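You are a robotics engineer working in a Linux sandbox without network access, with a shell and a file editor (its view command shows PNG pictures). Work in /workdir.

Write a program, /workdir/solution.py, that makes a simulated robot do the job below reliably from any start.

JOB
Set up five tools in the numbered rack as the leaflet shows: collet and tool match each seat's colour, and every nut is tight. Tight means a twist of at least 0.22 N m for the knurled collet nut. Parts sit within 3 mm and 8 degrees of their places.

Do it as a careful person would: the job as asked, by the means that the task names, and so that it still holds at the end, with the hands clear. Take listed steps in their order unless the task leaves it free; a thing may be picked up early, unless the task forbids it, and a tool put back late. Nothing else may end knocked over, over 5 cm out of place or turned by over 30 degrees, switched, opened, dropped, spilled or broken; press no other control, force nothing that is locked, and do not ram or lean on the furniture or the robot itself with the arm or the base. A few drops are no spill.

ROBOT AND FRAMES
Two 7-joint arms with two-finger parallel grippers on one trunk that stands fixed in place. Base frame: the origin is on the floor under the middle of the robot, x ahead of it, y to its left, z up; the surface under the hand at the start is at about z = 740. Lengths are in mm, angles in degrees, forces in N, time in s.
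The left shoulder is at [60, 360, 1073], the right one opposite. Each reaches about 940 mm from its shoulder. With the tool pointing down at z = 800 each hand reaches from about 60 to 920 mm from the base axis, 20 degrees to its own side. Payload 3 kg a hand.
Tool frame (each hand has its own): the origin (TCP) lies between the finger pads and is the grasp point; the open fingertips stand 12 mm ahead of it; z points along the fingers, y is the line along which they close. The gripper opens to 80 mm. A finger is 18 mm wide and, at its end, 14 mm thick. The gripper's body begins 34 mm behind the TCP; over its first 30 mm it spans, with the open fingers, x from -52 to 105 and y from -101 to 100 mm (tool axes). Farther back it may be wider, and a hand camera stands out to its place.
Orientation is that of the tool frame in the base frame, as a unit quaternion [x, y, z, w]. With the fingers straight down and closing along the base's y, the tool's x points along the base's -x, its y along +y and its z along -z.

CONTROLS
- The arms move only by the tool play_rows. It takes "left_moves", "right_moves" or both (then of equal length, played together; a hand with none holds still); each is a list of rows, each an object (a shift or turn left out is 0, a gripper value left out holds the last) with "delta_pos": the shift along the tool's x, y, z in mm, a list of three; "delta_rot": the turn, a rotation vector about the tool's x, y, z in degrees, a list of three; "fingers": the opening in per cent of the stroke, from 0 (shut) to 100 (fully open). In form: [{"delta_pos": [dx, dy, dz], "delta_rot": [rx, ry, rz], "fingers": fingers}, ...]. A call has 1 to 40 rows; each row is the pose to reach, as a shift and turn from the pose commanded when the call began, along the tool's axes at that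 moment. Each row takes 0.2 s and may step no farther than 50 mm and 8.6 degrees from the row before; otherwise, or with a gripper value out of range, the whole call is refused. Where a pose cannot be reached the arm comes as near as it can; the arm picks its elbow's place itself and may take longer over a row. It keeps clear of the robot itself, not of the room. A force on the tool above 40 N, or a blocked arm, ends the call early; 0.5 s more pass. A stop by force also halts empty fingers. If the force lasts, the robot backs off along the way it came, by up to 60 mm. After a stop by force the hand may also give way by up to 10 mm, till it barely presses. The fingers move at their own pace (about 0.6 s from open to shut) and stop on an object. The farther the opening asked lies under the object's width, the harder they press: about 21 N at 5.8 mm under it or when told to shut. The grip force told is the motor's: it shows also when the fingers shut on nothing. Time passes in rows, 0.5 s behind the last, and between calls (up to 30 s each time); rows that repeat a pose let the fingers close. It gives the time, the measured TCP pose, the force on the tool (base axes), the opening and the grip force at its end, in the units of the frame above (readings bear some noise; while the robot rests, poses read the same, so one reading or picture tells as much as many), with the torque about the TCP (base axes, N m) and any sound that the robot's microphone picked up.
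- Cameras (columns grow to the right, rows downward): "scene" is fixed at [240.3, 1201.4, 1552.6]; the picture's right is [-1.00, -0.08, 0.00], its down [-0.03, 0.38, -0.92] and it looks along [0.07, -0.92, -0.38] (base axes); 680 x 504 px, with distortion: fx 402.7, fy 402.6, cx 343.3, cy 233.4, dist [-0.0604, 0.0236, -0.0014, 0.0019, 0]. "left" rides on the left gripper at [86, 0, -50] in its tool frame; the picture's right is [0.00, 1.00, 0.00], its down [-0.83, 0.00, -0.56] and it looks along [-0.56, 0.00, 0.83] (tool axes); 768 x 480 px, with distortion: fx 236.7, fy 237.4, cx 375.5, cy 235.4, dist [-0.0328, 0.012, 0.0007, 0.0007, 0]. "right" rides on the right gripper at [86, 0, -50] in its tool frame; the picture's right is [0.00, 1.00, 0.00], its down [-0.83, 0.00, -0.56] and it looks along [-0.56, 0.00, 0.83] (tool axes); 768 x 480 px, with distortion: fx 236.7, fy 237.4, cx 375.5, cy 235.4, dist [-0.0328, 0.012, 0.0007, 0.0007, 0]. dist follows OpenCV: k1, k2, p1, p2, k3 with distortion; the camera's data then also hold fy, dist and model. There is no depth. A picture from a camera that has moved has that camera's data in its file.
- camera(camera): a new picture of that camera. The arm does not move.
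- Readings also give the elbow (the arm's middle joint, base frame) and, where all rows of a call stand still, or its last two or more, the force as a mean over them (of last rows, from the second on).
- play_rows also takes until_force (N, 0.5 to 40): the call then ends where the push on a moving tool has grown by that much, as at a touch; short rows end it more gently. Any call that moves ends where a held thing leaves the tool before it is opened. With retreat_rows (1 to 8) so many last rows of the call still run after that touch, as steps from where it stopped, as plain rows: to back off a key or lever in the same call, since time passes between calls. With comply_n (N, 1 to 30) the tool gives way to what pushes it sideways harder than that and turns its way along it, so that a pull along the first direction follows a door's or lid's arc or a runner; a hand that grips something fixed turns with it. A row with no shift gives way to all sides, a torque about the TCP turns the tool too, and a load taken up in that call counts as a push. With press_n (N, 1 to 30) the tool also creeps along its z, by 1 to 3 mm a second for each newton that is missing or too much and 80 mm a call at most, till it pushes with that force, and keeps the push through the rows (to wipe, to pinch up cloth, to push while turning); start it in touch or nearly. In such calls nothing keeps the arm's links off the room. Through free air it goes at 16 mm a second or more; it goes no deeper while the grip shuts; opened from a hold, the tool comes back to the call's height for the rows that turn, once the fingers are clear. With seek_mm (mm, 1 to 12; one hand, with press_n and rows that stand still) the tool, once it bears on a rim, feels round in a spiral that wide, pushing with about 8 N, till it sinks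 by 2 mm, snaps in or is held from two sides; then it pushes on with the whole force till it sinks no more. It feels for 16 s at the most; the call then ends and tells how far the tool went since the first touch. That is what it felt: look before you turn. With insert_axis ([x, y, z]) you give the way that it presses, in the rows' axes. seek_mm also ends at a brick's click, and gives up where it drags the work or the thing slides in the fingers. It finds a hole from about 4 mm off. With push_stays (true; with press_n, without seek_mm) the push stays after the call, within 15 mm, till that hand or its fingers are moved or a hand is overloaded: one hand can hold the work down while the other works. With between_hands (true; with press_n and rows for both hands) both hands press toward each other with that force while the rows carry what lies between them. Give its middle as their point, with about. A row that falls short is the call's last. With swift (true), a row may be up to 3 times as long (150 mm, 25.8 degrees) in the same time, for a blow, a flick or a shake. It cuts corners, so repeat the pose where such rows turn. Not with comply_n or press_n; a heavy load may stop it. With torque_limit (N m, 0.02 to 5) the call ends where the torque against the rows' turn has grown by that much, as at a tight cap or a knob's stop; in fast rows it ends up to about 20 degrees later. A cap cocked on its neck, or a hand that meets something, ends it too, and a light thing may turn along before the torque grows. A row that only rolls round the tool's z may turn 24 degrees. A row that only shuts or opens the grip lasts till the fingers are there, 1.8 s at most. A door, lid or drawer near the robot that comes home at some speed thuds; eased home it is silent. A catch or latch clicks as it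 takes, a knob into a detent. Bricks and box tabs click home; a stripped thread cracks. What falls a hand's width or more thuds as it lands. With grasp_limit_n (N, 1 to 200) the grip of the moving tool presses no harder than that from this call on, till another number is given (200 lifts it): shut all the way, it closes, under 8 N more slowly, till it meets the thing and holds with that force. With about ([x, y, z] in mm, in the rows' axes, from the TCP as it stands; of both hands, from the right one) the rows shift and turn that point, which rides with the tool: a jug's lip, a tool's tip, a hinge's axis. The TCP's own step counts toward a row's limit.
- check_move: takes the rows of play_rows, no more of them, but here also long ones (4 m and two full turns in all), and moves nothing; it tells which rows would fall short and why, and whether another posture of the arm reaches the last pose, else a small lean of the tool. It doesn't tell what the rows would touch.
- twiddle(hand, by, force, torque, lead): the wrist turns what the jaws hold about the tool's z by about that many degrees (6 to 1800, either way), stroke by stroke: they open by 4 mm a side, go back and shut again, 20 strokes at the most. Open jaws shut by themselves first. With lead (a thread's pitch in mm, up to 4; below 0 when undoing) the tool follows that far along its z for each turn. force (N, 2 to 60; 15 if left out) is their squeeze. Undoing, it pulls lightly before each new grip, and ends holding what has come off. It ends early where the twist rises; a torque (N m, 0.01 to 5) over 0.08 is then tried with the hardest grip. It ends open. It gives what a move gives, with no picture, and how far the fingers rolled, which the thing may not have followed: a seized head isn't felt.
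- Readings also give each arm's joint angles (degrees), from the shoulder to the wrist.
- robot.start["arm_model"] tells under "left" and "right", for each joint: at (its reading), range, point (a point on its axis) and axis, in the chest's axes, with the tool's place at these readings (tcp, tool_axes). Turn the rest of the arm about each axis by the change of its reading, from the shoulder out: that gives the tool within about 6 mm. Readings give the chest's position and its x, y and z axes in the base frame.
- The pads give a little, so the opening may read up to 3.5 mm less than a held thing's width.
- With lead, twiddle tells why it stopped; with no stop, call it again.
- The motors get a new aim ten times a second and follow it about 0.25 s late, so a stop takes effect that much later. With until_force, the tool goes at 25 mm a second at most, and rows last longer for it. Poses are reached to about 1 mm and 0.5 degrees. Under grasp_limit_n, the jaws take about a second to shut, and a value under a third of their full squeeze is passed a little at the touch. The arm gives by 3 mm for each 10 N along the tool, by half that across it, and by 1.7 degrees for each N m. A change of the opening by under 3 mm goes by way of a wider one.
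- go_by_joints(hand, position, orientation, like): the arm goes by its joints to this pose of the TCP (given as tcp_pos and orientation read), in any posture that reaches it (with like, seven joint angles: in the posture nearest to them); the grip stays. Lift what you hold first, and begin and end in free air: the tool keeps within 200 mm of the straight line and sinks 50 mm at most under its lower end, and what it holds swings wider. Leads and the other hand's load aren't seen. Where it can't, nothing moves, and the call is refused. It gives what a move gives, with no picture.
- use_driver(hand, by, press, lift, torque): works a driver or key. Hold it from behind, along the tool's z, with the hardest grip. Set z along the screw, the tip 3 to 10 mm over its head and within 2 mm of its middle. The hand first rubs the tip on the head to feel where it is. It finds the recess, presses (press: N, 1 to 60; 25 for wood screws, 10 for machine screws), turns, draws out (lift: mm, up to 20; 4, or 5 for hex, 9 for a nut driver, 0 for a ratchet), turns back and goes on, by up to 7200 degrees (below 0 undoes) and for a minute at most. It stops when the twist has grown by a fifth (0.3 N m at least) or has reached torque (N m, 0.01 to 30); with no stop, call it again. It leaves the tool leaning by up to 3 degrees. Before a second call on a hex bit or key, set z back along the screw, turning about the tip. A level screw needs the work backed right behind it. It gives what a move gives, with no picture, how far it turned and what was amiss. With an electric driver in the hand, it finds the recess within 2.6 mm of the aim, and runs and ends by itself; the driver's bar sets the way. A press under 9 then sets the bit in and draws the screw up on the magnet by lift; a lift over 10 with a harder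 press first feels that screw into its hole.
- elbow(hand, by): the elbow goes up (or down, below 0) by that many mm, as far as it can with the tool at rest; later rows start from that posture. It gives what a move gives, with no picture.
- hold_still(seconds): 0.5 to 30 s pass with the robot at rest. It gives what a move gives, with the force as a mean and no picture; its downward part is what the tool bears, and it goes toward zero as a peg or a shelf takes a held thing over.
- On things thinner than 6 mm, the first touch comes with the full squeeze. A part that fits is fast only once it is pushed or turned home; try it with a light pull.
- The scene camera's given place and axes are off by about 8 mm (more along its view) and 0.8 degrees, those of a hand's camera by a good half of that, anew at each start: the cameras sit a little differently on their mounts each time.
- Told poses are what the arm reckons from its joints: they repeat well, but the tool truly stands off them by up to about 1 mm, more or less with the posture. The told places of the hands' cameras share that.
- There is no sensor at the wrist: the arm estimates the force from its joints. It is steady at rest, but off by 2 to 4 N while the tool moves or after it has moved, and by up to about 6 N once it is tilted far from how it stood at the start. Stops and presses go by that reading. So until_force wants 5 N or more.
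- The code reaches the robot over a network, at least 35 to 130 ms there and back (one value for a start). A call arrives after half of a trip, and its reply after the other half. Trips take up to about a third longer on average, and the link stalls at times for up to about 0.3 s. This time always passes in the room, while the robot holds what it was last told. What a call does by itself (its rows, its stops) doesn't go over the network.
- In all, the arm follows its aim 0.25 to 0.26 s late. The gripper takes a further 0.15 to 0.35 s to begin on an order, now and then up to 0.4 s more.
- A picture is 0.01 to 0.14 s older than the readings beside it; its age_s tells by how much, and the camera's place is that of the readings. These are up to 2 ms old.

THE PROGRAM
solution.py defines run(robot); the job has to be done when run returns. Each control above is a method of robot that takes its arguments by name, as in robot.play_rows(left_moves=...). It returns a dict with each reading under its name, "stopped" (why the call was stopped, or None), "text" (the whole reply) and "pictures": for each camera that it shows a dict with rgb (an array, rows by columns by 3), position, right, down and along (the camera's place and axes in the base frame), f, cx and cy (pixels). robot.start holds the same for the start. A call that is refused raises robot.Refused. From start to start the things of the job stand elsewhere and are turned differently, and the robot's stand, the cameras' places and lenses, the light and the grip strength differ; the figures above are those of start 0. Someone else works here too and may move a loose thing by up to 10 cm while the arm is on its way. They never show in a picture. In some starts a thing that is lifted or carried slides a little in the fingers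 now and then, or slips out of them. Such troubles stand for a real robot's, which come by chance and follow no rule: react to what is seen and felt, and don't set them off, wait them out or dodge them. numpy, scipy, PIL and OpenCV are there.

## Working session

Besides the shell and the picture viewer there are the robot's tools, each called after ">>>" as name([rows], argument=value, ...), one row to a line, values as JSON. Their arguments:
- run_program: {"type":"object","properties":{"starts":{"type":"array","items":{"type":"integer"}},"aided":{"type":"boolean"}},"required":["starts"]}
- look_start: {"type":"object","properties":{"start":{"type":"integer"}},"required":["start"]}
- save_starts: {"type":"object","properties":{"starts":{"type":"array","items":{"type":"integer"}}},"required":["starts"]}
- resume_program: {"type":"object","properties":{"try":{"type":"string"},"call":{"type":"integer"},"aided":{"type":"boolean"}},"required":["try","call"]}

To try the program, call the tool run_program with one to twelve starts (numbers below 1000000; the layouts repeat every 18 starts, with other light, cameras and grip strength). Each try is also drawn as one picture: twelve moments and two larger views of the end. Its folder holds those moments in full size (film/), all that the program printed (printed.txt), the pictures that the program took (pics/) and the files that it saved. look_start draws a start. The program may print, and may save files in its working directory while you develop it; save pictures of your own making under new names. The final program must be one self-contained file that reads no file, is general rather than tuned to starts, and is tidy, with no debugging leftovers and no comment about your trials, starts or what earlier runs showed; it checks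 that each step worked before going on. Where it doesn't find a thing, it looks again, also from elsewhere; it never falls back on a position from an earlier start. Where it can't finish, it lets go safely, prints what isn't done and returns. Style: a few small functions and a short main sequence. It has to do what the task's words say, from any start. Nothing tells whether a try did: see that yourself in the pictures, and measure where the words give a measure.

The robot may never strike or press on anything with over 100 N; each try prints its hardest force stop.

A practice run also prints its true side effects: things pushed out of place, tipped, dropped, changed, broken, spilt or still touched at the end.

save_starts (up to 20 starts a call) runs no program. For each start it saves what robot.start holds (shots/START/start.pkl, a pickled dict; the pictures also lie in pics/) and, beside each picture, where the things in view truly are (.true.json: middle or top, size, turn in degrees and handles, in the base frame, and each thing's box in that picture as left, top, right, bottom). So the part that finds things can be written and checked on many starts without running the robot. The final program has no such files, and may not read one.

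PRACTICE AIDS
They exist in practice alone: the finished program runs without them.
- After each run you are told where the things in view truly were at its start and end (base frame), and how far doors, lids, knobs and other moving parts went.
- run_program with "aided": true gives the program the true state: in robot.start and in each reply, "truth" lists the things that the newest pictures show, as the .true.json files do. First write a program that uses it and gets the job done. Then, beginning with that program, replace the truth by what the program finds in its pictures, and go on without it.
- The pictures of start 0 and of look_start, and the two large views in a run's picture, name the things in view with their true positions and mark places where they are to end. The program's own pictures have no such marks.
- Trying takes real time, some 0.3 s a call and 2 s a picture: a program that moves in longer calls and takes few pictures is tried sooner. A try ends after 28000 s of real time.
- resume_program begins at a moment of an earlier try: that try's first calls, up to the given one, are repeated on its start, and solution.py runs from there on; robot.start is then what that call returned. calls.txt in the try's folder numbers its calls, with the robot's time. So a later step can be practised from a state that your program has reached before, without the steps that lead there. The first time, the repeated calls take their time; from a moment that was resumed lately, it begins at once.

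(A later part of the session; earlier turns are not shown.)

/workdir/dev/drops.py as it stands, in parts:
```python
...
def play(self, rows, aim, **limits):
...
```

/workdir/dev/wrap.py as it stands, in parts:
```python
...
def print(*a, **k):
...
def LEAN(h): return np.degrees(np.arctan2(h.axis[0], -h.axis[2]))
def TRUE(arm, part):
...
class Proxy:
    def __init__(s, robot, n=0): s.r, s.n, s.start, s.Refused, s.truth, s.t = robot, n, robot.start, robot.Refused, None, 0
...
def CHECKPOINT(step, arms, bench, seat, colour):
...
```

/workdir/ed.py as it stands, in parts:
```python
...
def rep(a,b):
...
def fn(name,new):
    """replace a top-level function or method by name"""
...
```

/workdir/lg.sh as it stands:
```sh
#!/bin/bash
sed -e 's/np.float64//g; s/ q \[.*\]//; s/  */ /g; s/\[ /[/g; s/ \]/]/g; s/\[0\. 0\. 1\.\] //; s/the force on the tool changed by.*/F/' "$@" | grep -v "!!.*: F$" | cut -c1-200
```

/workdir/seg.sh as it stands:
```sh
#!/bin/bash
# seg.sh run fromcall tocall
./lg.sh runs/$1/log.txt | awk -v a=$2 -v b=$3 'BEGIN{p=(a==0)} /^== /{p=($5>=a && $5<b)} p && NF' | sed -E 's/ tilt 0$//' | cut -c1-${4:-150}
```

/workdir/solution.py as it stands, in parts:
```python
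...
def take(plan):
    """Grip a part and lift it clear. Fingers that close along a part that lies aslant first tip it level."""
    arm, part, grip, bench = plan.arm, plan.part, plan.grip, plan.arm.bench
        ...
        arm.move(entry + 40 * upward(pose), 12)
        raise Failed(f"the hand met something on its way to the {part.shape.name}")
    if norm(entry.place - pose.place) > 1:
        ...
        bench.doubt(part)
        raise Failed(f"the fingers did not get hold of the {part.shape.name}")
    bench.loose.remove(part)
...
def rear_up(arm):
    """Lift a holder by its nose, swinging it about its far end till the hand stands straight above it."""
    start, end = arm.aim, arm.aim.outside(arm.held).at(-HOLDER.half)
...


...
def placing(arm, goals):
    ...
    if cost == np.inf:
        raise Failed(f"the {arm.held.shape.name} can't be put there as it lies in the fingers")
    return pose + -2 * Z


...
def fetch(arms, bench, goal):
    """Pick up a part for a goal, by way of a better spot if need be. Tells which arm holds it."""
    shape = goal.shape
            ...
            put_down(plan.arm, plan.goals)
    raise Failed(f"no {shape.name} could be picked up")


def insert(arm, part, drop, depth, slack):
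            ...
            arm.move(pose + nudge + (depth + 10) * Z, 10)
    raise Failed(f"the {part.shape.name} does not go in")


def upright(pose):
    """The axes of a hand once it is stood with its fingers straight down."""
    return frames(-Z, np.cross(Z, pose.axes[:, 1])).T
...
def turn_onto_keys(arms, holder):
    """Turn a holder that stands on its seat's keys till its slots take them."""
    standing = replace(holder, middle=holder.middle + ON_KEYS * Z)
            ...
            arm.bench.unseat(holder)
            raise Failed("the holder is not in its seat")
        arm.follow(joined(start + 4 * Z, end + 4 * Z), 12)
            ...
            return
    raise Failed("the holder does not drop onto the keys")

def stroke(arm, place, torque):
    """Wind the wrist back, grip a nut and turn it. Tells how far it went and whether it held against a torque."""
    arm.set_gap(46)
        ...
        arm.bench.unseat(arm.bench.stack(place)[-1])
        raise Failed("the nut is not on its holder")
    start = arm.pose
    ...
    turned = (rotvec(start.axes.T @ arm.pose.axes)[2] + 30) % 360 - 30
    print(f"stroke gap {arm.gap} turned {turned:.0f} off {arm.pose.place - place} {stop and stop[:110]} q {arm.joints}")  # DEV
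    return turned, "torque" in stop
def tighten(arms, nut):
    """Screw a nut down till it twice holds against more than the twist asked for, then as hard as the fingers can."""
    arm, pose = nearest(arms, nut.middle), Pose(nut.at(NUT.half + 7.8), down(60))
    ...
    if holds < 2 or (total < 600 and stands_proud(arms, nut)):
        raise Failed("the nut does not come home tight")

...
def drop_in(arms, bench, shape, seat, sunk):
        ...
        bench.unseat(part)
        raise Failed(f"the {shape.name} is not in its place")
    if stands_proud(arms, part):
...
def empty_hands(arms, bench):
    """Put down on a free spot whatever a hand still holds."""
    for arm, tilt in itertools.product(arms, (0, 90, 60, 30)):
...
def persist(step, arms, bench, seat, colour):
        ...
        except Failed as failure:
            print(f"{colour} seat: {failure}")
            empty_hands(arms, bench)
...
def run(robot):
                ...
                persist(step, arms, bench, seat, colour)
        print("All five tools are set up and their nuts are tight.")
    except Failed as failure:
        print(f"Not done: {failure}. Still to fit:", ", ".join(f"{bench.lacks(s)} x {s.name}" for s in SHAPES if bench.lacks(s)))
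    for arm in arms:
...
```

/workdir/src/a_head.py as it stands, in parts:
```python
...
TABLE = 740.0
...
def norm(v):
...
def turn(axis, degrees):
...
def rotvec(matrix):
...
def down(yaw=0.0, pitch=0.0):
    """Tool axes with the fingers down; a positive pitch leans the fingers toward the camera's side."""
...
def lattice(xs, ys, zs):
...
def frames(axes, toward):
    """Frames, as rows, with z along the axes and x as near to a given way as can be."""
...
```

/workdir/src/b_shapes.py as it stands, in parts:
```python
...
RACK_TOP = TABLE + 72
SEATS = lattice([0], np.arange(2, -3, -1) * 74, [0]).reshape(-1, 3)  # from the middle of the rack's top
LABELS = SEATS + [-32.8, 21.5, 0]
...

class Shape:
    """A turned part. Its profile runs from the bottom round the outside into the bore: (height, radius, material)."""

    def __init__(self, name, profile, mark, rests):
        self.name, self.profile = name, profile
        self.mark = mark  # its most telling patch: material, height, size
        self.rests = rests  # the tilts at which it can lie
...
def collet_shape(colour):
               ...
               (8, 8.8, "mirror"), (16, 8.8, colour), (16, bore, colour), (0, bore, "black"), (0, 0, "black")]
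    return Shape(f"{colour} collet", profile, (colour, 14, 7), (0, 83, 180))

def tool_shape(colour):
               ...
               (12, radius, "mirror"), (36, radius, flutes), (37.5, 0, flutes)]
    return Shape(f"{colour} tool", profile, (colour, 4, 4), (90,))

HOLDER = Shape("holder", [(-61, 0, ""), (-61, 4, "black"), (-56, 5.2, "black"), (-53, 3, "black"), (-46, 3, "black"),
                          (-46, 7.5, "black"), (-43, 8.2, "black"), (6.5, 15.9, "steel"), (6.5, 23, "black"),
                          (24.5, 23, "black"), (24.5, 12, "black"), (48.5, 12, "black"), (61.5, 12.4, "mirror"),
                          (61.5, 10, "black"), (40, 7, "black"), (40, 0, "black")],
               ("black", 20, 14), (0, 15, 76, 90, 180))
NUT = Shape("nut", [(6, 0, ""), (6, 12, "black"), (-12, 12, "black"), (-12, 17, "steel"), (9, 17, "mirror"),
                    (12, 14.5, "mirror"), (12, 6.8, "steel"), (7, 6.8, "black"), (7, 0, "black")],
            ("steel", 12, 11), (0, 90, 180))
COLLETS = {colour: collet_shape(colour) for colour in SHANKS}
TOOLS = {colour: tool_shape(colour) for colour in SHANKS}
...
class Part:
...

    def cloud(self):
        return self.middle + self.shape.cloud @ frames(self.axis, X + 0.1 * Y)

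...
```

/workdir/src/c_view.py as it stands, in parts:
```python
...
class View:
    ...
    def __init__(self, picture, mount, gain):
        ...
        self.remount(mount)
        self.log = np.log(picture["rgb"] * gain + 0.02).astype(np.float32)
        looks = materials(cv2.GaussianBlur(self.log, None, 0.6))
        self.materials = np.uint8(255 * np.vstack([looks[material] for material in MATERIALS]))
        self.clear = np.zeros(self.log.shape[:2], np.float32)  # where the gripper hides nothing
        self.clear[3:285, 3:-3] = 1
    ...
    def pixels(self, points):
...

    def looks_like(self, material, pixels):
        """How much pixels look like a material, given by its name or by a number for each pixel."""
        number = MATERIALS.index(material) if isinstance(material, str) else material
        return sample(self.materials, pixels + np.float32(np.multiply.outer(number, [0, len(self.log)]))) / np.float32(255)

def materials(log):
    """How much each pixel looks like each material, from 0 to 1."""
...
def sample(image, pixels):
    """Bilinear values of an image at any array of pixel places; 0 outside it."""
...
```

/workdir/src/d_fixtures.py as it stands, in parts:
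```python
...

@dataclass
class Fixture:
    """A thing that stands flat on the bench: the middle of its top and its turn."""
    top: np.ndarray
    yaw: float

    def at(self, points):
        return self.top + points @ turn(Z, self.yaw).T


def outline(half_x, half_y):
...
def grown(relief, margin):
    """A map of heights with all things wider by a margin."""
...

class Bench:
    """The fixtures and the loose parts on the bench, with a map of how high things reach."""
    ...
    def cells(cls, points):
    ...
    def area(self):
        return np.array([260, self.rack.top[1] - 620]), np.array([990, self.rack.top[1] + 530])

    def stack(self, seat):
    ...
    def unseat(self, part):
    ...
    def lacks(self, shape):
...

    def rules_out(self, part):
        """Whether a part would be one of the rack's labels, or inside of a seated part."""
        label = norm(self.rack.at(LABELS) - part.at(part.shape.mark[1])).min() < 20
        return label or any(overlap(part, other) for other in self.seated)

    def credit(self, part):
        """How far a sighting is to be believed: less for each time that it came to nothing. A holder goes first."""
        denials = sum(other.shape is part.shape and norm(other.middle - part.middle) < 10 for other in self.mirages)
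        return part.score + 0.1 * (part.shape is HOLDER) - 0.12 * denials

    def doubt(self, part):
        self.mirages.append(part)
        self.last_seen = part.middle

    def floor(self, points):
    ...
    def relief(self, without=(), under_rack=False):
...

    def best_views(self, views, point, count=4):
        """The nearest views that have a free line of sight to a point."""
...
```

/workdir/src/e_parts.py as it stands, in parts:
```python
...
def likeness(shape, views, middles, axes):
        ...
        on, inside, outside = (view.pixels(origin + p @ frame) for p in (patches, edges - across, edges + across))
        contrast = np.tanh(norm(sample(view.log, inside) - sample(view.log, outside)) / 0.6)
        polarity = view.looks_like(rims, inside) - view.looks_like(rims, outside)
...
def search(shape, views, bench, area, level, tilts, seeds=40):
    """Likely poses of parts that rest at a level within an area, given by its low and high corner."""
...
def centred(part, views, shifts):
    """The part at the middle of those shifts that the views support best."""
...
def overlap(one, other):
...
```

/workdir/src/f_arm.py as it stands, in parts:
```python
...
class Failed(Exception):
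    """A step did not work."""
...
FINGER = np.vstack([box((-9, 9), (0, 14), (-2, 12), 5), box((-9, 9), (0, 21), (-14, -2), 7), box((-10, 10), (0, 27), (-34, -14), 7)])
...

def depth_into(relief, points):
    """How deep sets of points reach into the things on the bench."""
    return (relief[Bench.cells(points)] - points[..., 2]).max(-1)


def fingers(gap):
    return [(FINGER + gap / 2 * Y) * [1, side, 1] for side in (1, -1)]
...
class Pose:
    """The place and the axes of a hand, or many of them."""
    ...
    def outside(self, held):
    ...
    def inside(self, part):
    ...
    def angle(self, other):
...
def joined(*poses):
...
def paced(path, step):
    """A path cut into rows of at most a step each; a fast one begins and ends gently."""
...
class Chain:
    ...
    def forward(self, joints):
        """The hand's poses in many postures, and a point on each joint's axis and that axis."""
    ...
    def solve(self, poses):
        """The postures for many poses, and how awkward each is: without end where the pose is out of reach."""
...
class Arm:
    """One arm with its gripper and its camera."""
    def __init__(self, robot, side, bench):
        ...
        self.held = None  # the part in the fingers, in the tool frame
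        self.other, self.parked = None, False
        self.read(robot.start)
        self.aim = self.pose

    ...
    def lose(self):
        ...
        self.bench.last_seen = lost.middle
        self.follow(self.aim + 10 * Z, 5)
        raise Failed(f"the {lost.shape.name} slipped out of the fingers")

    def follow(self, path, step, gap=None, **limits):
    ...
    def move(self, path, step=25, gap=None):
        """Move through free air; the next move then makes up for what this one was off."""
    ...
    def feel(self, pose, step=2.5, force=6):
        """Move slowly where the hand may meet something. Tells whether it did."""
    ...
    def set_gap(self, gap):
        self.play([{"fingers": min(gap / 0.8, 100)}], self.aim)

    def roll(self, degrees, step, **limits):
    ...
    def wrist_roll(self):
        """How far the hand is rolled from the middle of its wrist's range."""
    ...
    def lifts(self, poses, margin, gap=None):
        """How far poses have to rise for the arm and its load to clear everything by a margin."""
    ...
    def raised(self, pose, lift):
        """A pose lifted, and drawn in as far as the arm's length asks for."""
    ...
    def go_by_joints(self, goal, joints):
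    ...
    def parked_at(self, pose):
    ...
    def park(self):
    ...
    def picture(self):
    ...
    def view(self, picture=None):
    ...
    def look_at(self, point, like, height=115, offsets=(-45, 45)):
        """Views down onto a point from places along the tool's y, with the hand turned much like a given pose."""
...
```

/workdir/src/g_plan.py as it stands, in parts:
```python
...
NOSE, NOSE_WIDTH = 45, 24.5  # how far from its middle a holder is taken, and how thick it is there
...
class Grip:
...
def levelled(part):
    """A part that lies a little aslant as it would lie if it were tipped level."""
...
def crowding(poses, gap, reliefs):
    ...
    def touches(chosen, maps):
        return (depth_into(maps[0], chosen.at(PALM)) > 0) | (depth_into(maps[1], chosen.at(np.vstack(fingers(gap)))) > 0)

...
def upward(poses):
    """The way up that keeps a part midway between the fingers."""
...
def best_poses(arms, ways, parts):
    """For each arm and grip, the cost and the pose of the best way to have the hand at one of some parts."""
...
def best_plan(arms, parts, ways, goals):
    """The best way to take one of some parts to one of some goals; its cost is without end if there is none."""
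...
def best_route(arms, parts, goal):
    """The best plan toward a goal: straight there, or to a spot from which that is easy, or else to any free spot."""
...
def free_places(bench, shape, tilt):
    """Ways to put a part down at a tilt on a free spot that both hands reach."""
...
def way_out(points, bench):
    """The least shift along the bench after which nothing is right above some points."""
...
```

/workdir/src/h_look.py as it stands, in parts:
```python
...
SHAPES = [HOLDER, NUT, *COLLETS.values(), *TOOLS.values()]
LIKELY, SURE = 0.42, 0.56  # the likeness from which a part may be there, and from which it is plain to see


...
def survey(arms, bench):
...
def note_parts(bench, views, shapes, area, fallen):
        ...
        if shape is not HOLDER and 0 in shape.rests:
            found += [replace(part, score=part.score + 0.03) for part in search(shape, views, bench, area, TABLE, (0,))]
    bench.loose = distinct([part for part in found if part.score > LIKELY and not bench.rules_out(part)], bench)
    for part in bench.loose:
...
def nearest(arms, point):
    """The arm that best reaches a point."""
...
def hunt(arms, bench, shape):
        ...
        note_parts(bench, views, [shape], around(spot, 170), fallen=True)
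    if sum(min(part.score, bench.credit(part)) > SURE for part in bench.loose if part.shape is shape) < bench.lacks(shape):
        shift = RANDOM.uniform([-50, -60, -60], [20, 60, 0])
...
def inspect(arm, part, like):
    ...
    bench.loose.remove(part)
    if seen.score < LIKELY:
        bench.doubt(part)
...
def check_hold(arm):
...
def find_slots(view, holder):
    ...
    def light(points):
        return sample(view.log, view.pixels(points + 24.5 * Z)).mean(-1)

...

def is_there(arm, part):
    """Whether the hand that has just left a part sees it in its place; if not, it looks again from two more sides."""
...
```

```bash
cd /workdir && python - <<'EOF'
from ed import *
# --- memory
rep('''        self.log = np.log(picture["rgb"] * gain + 0.02).astype(np.float32)
        looks = materials(cv2.GaussianBlur(self.log, None, 0.6))
''','''        log = np.log(picture["rgb"] * gain + 0.02).astype(np.float32)
        looks = materials(cv2.GaussianBlur(log, None, 0.6))
        self.tones = np.uint8((50 * log + 200).clip(0, 255))  # 50 steps to a factor of e
''')
rep('np.zeros(self.log.shape[:2], np.float32)','np.zeros(log.shape[:2], np.uint8)')
rep('[0, len(self.log)]','[0, len(self.tones)]')
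rep('''    def looks_like(self''','''    def log_colour(self, pixels):
        return sample(self.tones, pixels) / np.float32(50)

    def looks_like(self''')
rep('sample(view.log, inside) - sample(view.log, outside)','view.log_colour(inside) - view.log_colour(outside)')
rep('sample(view.log, view.pixels(points + 24.5 * Z))','view.log_colour(view.pixels(points + 24.5 * Z))')

# --- carrying over the open bench
rep('''    def best_views(self''','''    def open_ways(self, start, end):
        """Level ways between two places, first those that keep a load best off the fixtures and the bench's edges."""
        low, high = self.area()
        rim = ((self.GRID[..., :2] < low + 40) | (self.GRID[..., :2] > high)).any(2)
        risk = 0.06 + cv2.GaussianBlur(np.float32(rim | (self.solid > TABLE)), None, 20)
        steps = np.vstack([np.zeros(3), circle(75, 12), circle(150, 12)])
        corners = np.array([[start, start + a, end + b, end] for a in steps for b in steps])
        corners[..., 2] = min(start[2], end[2])
        legs = np.linspace(corners[:, :-1], corners[:, 1:], 20, endpoint=False, axis=2)
        costs = (risk[self.cells(legs)].mean(2) * norm(np.diff(corners, axis=1))).sum(1)
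        return legs[costs.argsort()].reshape(len(costs), -1, 3)

    def best_views(self''')
fn('go','''    def way_to(self, goal, joints):
        """The way that turns all joints evenly; a load is carried low and over the open bench if the arm reaches that."""
        even = self.chain.forward(np.linspace(self.joints, joints, 61)[1:])[0]
        for way in self.bench.open_ways(self.aim.place, goal.place)[[0, 2, 5, 12, 30]] if self.held else []:
            path = Pose(way, even.axes)
            if self.chain.solve(path + self.lifts(path, 24)[:, None] * Z)[1].max() < np.inf:
                return path
        return even

    def go(self, goal, gap=None):
        """Go up, across and down to a pose, or as near above it as there is ample room."""
        if not self.other.parked and not self.parked_at(goal):
            self.other.park()
        self.parked = False
        self.back_out()
        if lift := self.lifts(self.aim, 8):
            self.move(self.raised(self.aim, lift + 5), 15)
        above = self.raised(goal, self.lifts(goal, 10, gap))
        joints = self.chain.solve(joined(above))[0][0]
        near = norm(above.place - self.aim.place) < 130 and above.angle(self.aim) < 40
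        path = paced(joined(self.aim, above), 10) if near else self.way_to(above, joints)
        path += ndimage.maximum_filter1d(self.lifts(path, 10 if near else 24, gap), 3)[:, None] * Z + self.wariness * Z
        stop = self.follow(joined(path[:-1], above), 35 if self.held else 48, gap)
        if "out of reach" in stop:
            self.go_by_joints(self.raised(above, 70), joints)
            stop = self.follow(above, 25, gap)
        if stop:
            self.wariness = min(self.wariness + 20, 60)
            self.feel(self.raised(self.aim, 50), 5, 20)
            raise Failed(stop)
        self.aim = self.pose

    def back_out(self):
        """Draw the fingers and their load out from under whatever may be right above them."""
        points = self.aim.at(np.vstack(fingers(self.gap) + ([self.held.cloud()[::5]] if self.held else [])))
        if (shift := self.bench.way_out(points)).any():
            self.feel(joined(self.aim + 4 * Z, self.aim + 4 * Z + shift), 5, 15)
''')
rep('''        self.other, self.parked = None, False
''','''        self.other, self.parked = None, False
        self.wariness = 0  # how much higher it travels after it has met something unforeseen
''')
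fn('way_out','')
rep('''    def open_ways(self''','''    def way_out(self, points):
        """A short shift along the bench after which no fixture is right above some points."""
        solid = grown(self.solid, 2)
        for shifts in (circle(distance, 24) for distance in range(0, 90, 4)):
            if (free := depth_into(solid, points + shifts[:, None]) < 25).any():
                return 1.5 * shifts[free][(shifts[free] @ shifts[free].sum(0)).argmax()]
        return np.zeros(3)

    def open_ways(self''')
fn('depth_into','')
rep('''class Bench:''','''def depth_into(relief, points):
    """How deep sets of points reach into a map of heights."""
    return (relief[Bench.cells(points)] - points[..., 2]).max(-1)


class Bench:''')
rep('''        self.follow(self.aim + 10 * Z, 5)
''','''        self.follow(self.aim + 10 * Z, 5, gap=2 * lost.shape.radii.max() + 11)
''')

# --- sightings
rep('''LIKELY, SURE = 0.42, 0.56  # the likeness from which a part may be there, and from which it is plain to see
''','''SURE = 0.6  # the credit from which a part is plain to see
''')
fn('rules_out','''    def rules_out(self, part):
        """Whether a sighting is too faint, is one of the rack's labels, hangs in the air or is inside of something."""
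        low = part.middle[2] - part.shape.depth(part.axis)
        in_stand = part.shape in TOOLS.values() and part.axis[2] > 0.99
        if in_stand:
            return part.score < 0.4 or self.floor(part.middle) != self.stand.top[2]
        least = 0.48 if part.shape in (HOLDER, TOOLS["white"]) else 0.54
        label = norm(self.rack.at(LABELS) - part.at(part.shape.mark[1])).min() < 20
        buried = np.median(self.footing[self.cells(part.cloud())] - part.cloud()[:, 2]) > 0
        afloat = self.floor(part.cloud()).max() < low - 8
        return part.score < least + 0.07 * (low > RACK_TOP - 8) + 0.08 * label or buried or afloat or any(
            overlap(part, other) for other in self.seated)
''')
fn('credit','''    def credit(self, part):
        """How far a sighting is to be believed: less at an odd tilt, and for each time that it came to nothing."""
        denials = sum(other.shape is part.shape and norm(other.middle - part.middle) < 10 for other in self.mirages)
        aslant = abs(np.degrees(np.arccos(part.axis[2].clip(-1, 1))) - part.shape.rests).min() > 8
        usual = 0.1 if part.shape is HOLDER else 0 if part.axis[2] < 0.999 else 0.15 if part.shape in TOOLS.values() else 0.03
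        return part.score + usual - 0.04 * aslant - 0.12 * denials
''')
rep('''            found += [replace(part, score=part.score + 0.03) for part in search(shape, views, bench, area, TABLE, (0,))]
''','''            found += search(shape, views, bench, area, TABLE, (0,))
''')
rep('part.score > LIKELY and not bench','not bench')
rep('seen.score < LIKELY','bench.rules_out(seen)')
rep('min(part.score, bench.credit(part)) > SURE','bench.credit(part) > SURE')
rep('np.array([260, self.rack.top[1] - 620])','np.array([275, self.rack.top[1] - 620])')
fn('is_there','''def shows_in_place(arm, part):
    """Whether the hand that has just left a part plainly sees it in its place."""
    seen = centred(part, [arm.view()], lattice([-1.5, 0, 1.5], [-1.5, 0, 1.5], range(-3, 10, 2)).reshape(-1, 3))
    print(f"there {part.shape.name} {seen.score:.2f}", TRUE(arm, part))  # DEV
    return seen.score > 0.55
''')

# --- shapes know how they sit
rep('''    def __init__(self, name, profile, mark, rests):
''','''    def __init__(self, name, profile, mark, rests, fit):
''')
rep('''        self.name, self.profile = name, profile
''','''        self.name, self.profile, self.fit = name, profile, fit
''')
rep('''class Shape:''','''@dataclass
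class Fit:
    """How a part goes into its place."""
    home: float  # the height of its middle over the rack's top
    rim: float  # how far above that it first can meet something
    rest: float  # how far above that it rests till it is turned
    slack: float  # how much higher than meant it may be let go


class Shape:''')
rep('(colour, 14, 7), (0, 83, 180))','(colour, 14, 7), (0, 83, 180), Fit(50, 22, 0, 6))')
rep('(colour, 4, 4), (90,))','(colour, 4, 4), (90,), Fit(71.5, 32, 0, 14))')
rep('(0, 15, 76, 90, 180))','(0, 15, 76, 90, 180), Fit(-5, 73, 7, 18))')
rep('("steel", 12, 11), (0, 90, 180))','("steel", 12, 11), (0, 90, 180), Fit(58, 62.5, 4.5, 5))')
rep("np.degrees(np.arccos(part.axis[2].clip(-1, 1))) - part.shape.rests)","np.degrees(np.arccos(part.axis[2].clip(-1, 1))) - (0, *part.shape.rests))")
EOF
cat > src/i_job.py <<'EOF'


# ---------------------------------------------------------------- handling the parts

TIGHT = 0.22  # N m
TIP = FINGER[:, 2].max()


def reach_for(plan, taken):
    """Bring the open fingers round a part. Those that close along a part that lies aslant first tip it level."""
    arm, part, pose, gap = plan.arm, plan.part, plan.pose, plan.grip.width + plan.grip.play
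    tipping = (part.axis[2] - taken.axis[2]) * (pose.place[2] - TABLE) * (0.1 * Z - taken.axis) * (part.shape is HOLDER)
    entry = pose + arm.bench.way_out(pose.at(np.vstack(fingers(gap)))) + tipping
    arm.go(entry + 40 * upward(pose), gap)
    arm.move(entry + max(arm.aim.place[2] - pose.place[2] - 25, 30) * upward(pose), 12)
    met = arm.feel(entry, 5, 8)
    if norm(arm.pose.place - entry.place) < 4 and norm(entry.place - pose.place) > 1:
        met = arm.feel(pose, 3, 15)
    if met and norm(arm.pose.place - pose.place) > 4:
        withdraw(arm)
        raise Failed(f"the hand met something on its way to the {part.shape.name}")
    if plan.grip.level and part.shape.radii.max() < 7:  # a thin part is taken right off what it lies on
        arm.feel(pose + -5 * Z, 0.6, 6)
        arm.move(arm.pose + 0.8 * Z, 2)


def take(plan):
    """Grip a part and lift it clear."""
    arm, part, pose, grip = plan.arm, plan.part, plan.pose, plan.grip
    taken = levelled(part) if grip.level and grip.held.axis[1] else part
    reach_for(plan, taken)
    if arm.set_gap(0):
        arm.move(arm.pose + Z, 2)
        arm.set_gap(0)
    print(f"take {part.shape.name} {arm.side} width {grip.width:.0f}+{grip.play:.0f} gap {arm.gap} lean {LEAN(grip.held):.0f} skew {grip.held.axis[1]:.2f} cost {plan.cost:.1f} off {(arm.pose.place - pose.place) @ pose.axes} z {pose.axes[:, 2]} q {arm.joints}")  # DEV
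    if not 0.85 * grip.width - 1.1 < arm.gap < 1.09 * grip.width + 0.7 * max(grip.play - Grip.play, 0):
        let_go(arm, grip.width)
        arm.bench.doubt(part)
        raise Failed(f"the fingers did not get hold of the {part.shape.name}")
    arm.bench.loose.remove(part)
    arm.held = (pose + pose.axes @ ((arm.pose.place - pose.place) @ pose.axes * [1, 0, 1])).inside(taken)
    if part.shape is not HOLDER or part.axis[2] < 0.5:
        arm.back_out()
    arm.feel(arm.aim + 18 * Z, 5, 20)
    if grip.width == NOSE_WIDTH:
        rear_up(arm)
    else:
        arm.move(arm.raised(arm.aim, 40), 15)


def rear_up(arm):
    """Lift a holder by its nose, swinging it about its far end till the hand stands straight above it."""
    start, end = arm.aim, arm.aim.outside(arm.held).at(-HOLDER.half)
    pitch = np.degrees(np.arcsin(start.axes[2, 0]))
    swings = turn(start.axes[:, 1], np.linspace(0, -max(pitch, 0), 6))
    arc = Pose(end + swings @ (start.place - end), swings @ start.axes)
    arm.move(joined(arc, arm.raised(arc[-1], 70)), 15)


def withdraw(arm):
    arm.back_out()
    arm.move(arm.raised(arm.aim + 25 * upward(arm.aim), 20), 12)


def let_go(arm, width=0):
    arm.held = None
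    arm.set_gap(max(arm.gap, width) + Grip.play)
    withdraw(arm)


def placing(arm, *choices):
    """The best pose of the hand for putting what it holds at a goal, from the first choice of goals that allows one."""
    for goals in choices:
        cost, pose = best_poses([arm], [Grip(arm.held, arm.gap)], [goal.above(2) for goal in goals])[0]
        if cost < np.inf:
            return pose + -2 * Z
    raise Failed(f"the {arm.held.shape.name} can't be put there as it lies in the fingers")


def put_down(arm, *choices):
    pose = placing(arm, *choices)
    arm.go(pose + 20 * Z)
    arm.feel(pose + 12 * Z, 5, 10)
    arm.feel(pose + Z, 2)
    part = pose.outside(arm.held)
    arm.bench.loose.append(part)
    if part.shape is not HOLDER:
        arm.bench.last_seen = part.middle
    let_go(arm)


def fetch(arms, bench, goal):
    """Pick up a part for a goal, by way of a better spot if need be. Tells which arm holds it."""
    shape = goal.shape
    for _ in range(7):
        parts = [part for part in bench.loose if part.shape is shape]
        if bench.last_seen is not None or not parts:
            hunt(arms, bench, shape)
            continue
        parts = [part for part in parts if bench.credit(part) > max(map(bench.credit, parts)) - 0.15]
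        plan = best_route(arms, parts, goal)
        if plan.cost == np.inf:
            dislodge(arms, bench, max(parts, key=bench.credit))
            continue
        plan = best_plan([plan.arm], [inspect(plan.arm, plan.part, plan.pose)], plan.ways, plan.goals)
        if plan.cost < np.inf:
            bench.fumbles.append(plan.pose)
            take(plan)
            bench.fumbles.pop()
            if goal in plan.goals:
                return plan.arm
            put_down(plan.arm, plan.goals)
    raise Failed(f"no {shape.name} could be picked up")


def insert(arm, part):
    """Lower the part in the hand to where it slides or is turned into its place, feeling round if it meets a rim."""
    fit, heavy = part.shape.fit, part.shape is HOLDER
    for reach in (1, 2, 3):
        for _ in range(3):
            pose = placing(arm, *([part.above(max(fit.rest, 2.5) + drop)] for drop in (0, 4, 8)))
            depth = fit.rim - (pose.outside(arm.held).middle - part.middle)[2]
            arm.go(pose + (depth + 14) * Z)
            if not (heavy and check_hold(arm)):
                break
        nudges = lattice(range(-reach, reach + 1), np.arange(1 - reach, reach) * 0.9, [0]).reshape(-1, 3)
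        for nudge in sorted(nudges, key=norm)[:9 * reach] @ upright(pose).T * (5 if heavy else 1.3):
            arm.move(pose + nudge + (depth + 8) * Z, 10)
            arm.feel(pose + nudge, 4 if depth > 40 else 2.5, 9 if heavy else 6)
            print(f"insert {part.shape.name} nudge {nudge} off {arm.pose.place - pose.place} gap {arm.gap} q {arm.joints}")  # DEV
            if arm.pose.place[2] - pose.place[2] < fit.slack:
                arm.bench.seated.append(part)
                return let_go(arm)
            arm.move(pose + nudge + (depth + 10) * Z, 10)
    raise Failed(f"the {part.shape.name} does not go in")


def upright(pose):
    """The axes of a hand once it is stood with its fingers straight down."""
    return frames(-Z, np.cross(Z, pose.axes[:, 1])).T


def feel_top(arm, part, lowest, yaw=None):
    """How far above a seated part's top the fingertips meet something; None if they get down to a lowest height."""
    pose = Pose(part.at(part.shape.half + TIP), upright(arm.aim) if yaw is None else down(yaw))
    arm.go(pose + (22 if yaw is None else 50) * Z, gap=20 if part.shape is NUT else 1)
    met = arm.feel(pose + lowest * Z, 4 if yaw is None else 2, 7)
    height = arm.pose.place[2] - pose.place[2]
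    print(f"top {met} {arm.pose.place - pose.place}")  # DEV
    arm.move(pose + (height + 20) * Z, 12)
    return height if met else None


def stands_proud(arms, part):
    return feel_top(nearest(arms, part.middle), part, 1 if part.shape is NUT else 2.5) is not None


def settle(arms, bench, part):
    """Feel whether a part is at its seat, easing it down if it hangs above it. If it isn't, it counts as lost."""
    arm = nearest(arms, part.middle)
    for yaw in (0, 90, 45, -45, 0):
        height = feel_top(arm, part, -6, yaw * -arm.sign)
        if height is None:
            break
        if height < part.shape.fit.rest + 3:
            return True
        arm.set_gap(60)
        arm.feel(arm.aim + -38 * Z, 4)
        arm.set_gap(0)
        print(f"ease {arm.gap}")  # DEV
        let_go(arm, 2 * part.shape.radii.max())
    bench.unseat(part)
    return False


def turn_onto_keys(arms, bench, holder):
    """Turn a holder that stands on its seat's keys till its slots take them."""
    standing = holder.above(HOLDER.fit.rest)
    arm, pose = nearest(arms, holder.at(52)), Pose(standing.at(52), down(bench.rack.yaw))
    for nudge in np.vstack([np.zeros((2, 3)), circle(1.0, 4)]):
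        middle, yaw = find_slots(arm.look_at(standing.at(HOLDER.half), pose, 115, (0,))[0], standing)
        twist = (yaw - bench.rack.yaw + 120) % 180 - 120
        start, end = pose + (middle - standing.middle), Pose(pose.place + nudge, turn(Z, -twist) @ pose.axes)
        arm.go(start + 30 * Z, gap=68)
        arm.feel(start, 5, 8)
        arm.set_gap(0)
        if not 20 < arm.gap < 30:
            let_go(arm, NOSE_WIDTH)
            bench.unseat(holder)
            raise Failed("the holder is not in its seat")
        arm.follow(joined(start + 4 * Z, end + 4 * Z), 12)
        arm.feel(end + -(HOLDER.fit.rest + 1) * Z, 2, 9)
        print(f"turned gap {arm.gap} off {arm.pose.place - end.place}")  # DEV
        let_go(arm)
        if not stands_proud(arms, holder):
            return
    raise Failed("the holder does not drop onto the keys")


def stroke(arm, place, torque):
    """Wind the wrist back, grip a nut and turn it. Tells how far it went and whether it held against a torque."""
    arm.set_gap(46)
    arm.roll(-140 - arm.wrist_roll(), 23)
    arm.move(Pose(place, frames(-Z, arm.aim.axes[:, 0]).T), 10)
    arm.set_gap(0)
    if not 29 < arm.gap < 37:
        arm.bench.unseat(arm.bench.stack(place)[-1])
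        raise Failed("the nut is not on its holder")
    start = arm.pose
    stop = arm.roll(280, 12, torque_limit=torque)
    turned = (rotvec(start.axes.T @ arm.pose.axes)[2] + 30) % 360 - 30
    print(f"stroke gap {arm.gap} turned {turned:.0f} off {arm.pose.place - place} {stop and stop[:110]} q {arm.joints}")  # DEV
    return turned, "torque" in stop


def tighten(arms, nut):
    """Screw a nut down till it twice holds against more than the twist asked for, then as hard as the fingers can."""
    arm, pose = nearest(arms, nut.middle), Pose(nut.at(NUT.half + 7.8), down(60))
    arm.go(pose + 50 * Z, gap=46)
    arm.move(pose + 22 * Z, 12)
    arm.feel(pose, 4)
    total = holds = 0
    try:
        for _ in range(12):
            turned, held = stroke(arm, pose.place, TIGHT + 0.03)
            total, holds = total + turned, held * (1 + holds * (turned < 70))
            if holds == 2:
                arm.roll(45, 4)
                break
    finally:
        let_go(arm, 35)
    if holds < 2 or (total < 600 and stands_proud(arms, nut)):
        raise Failed("the nut does not come home tight")


# ---------------------------------------------------------------- the steps of the leaflet

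def place_of(shape, seat):
    return Part(shape, seat + shape.fit.home * Z, Z)


def bring(arms, bench, part):
    """Bring a part to its seat, unless one that was lost above the seat has fallen into place."""
    if bench.last_seen is not None and norm((bench.last_seen - part.middle)[:2]) < 45:
        bench.seated.append(part)
        bench.last_seen = None
        if settle(arms, bench, part):
            return
    arm = fetch(arms, bench, part.above(part.shape.fit.rest or 10))
    if part.shape is HOLDER:
        check_hold(arm)
    insert(arm, part)
    if not part.shape.fit.rest and (not shows_in_place(arm, part) or stands_proud(arms, part)):
        if not settle(arms, bench, part):
            raise Failed(f"the {part.shape.name} is not in its place")


def fit_part(arms, bench, shape, seat):
    if all(part.shape is not shape for part in bench.stack(seat)):
        bring(arms, bench, place_of(shape, seat))
    elif not settle(arms, bench, bench.stack(seat)[-1]):
        raise Failed(f"the {shape.name} is not in its place")
    if shape is HOLDER:
        turn_onto_keys(arms, bench, bench.stack(seat)[-1])
    if shape is NUT:
        tighten(arms, bench.stack(seat)[-1])


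def empty_hands(arms, bench):
    """Put down on a free spot whatever a hand still holds."""
    for arm in 2 * arms:
        if arm.held:
            tilts = (0, 90, 60, 30) if arm.held.shape.half < 20 else (90, 60, 30)
            with contextlib.suppress(Failed):
                put_down(arm, *(free_places(bench, arm.held.shape, tilt) for tilt in tilts))


def persist(arms, bench, shape, seat, colour):
    """Try to fit a part till it has worked."""
    for tries_left in reversed(range(10)):
        try:
            CHECKPOINT(shape, arms, bench, seat, colour)  # DEV
            return fit_part(arms, bench, shape, seat)
        except Failed as failure:
            print(f"{colour} seat: {failure}")
            empty_hands(arms, bench)
            if not tries_left:
                raise


def run(robot):
    bench = Bench()
    arms = left, right = Arm(robot, "left", bench), Arm(robot, "right", bench)
    left.other, right.other = right, left
    try:
        colours = survey(arms, bench)
        for shapes in (dict.fromkeys(colours, HOLDER), COLLETS, TOOLS, dict.fromkeys(colours, NUT)):
            for seat, colour in reversed(list(zip(bench.rack.at(SEATS), colours))):
                persist(arms, bench, shapes[colour], seat, colour)
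        print("All five tools are set up and their nuts are tight.")
    except Failed as failure:
        print(f"Not done: {failure}. Still to fit:", ", ".join(f"{bench.lacks(s)} x {s.name}" for s in SHAPES if bench.lacks(s)))
    for arm in arms:
        with contextlib.suppress(Failed):
            arm.park()
EOF
python - <<'EOF'
from ed import *
rep('''    def cloud(self):
        return self.middle''','''    def above(self, rise):
        return replace(self, middle=self.middle + rise * Z)

    def cloud(self):
        return self.middle''')
rep('''        self.play([{"fingers": min(gap / 0.8, 100)}], self.aim)''','''        return self.play([{"fingers": min(gap / 0.8, 100)}], self.aim)''')
EOF
./seg.sh 027_start57 2075 2200 150 | grep -v -E "parts $|TRUTH|fixture|^ nut" | sed -E 's/^(\[[0-9]+\] )+(\[[0-9]+\])/\2/; s/ q \[.*//; s/ moved [^|]*/ /; s/stopped in.*torque.*/TQ/' | head -22;  ./seg.sh 027_start58 912 987 150 | grep -v -E "parts $|TRUTH|fixture|^ nut" | sed -E 's/^(\[[0-9]+\] )+(\[[0-9]+\])/\2/; s/ q \[.*//; s/ moved [^|]*/ /; s/stopped in.*torque.*/TQ/'
```

```text
== fit_nut white call 2075 t 3645 real 3729
[2080] inspect nut [490.29 -431.96 752.] 0.73 | err [0.3 -1. 0.]
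take nut right width 33+11 gap 32.2 lean 0 skew 0.00 cost 0.6 off [0.26 0.61 0.2] z [0. 0. -1.]
 !! [2087] play_rows {'heard': 'thud'}
DROP nut [580.2 -202.9 972.8]
white seat: the nut slipped out of the fingers
== fit_nut white call 2088 t 3666 real 3745
[2100] inspect nut [698.52 -446.4 752.] 0.75 | far
take nut right width 33+11 gap 33.0 lean 0 skew 0.00 cost 0.4 off [-0.17 0.57 0.1] z [0. 0. -1.]
[2108] hold nut 0 gap 33.0 | far
insert nut nudge [0. 0. 0.] off [-0.05 -0.02 4.8]
stroke gap 32.8 turned 280 off [-0.49 0.34 -0.4] 
stroke gap 32.8 turned 280 off [-0.09 -0.06 -0.1] 
stroke gap 32.8 turned 280 off [0.01 -0.26 -1.2] 
stroke gap 33.0 turned 280 off [-0.49 -0.06 0.1] 
stroke gap 32.2 turned 280 off [0.01 -0.46 0.5] 
stroke gap 32.2 turned 280 off [0.01 -0.86 0.6] 
stroke gap 32.2 turned 280 off [0.01 -0.66 0.6] 
stroke gap 32.8 turned 91 off [-0.09 -0.26 -0.4] TQ
stroke gap 31.9 turned 101 off [-0.09 0.64 0.8] TQ
stroke gap 31.4 turned 280 off [0.51 -0.16 0.9] 
stroke gap 32.2 turned 279 off [0.11 0.24 0.7] 
== fit_nut white call 912 t 1623 real 1716
[924] inspect nut [715.07 -397.68 752.] 0.70 | err [-0.9 0.3 0.]
take nut right width 33+11 gap 32.3 lean 0 skew 0.00 cost 0.3 off [-0.4 -0.06 -0.2] z [0. 0. -1.]
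[932] hold nut 0 gap 32.3 | err [-0.4 -0.5 0.5]
insert nut nudge [0. 0. 0.] off [0.11 -0.08 0.1]
stroke gap 32.6 turned 280 off [0.18 -0.29 -1.2] 
stroke gap 32.6 turned 119 off [0.18 0.21 -0.6] TQ
stroke gap 33.0 turned 45 off [-0.02 -0.09 -0.5] TQ
proud True [-0.22 -0.29 1.6]
white seat: the nut does not come home tight
== fit_nut white call 960 t 1710 real 1809
stroke gap 33.0 turned 280 off [0.08 -0.49 -0.3] 
stroke gap 32.6 turned 280 off [0.08 0.01 -1.2] 
stroke gap 31.4 turned 36 off [0.28 0.51 0.3] TQ
stroke gap 31.7 turned 68 off [-0.02 0.51 0.7] TQ
```

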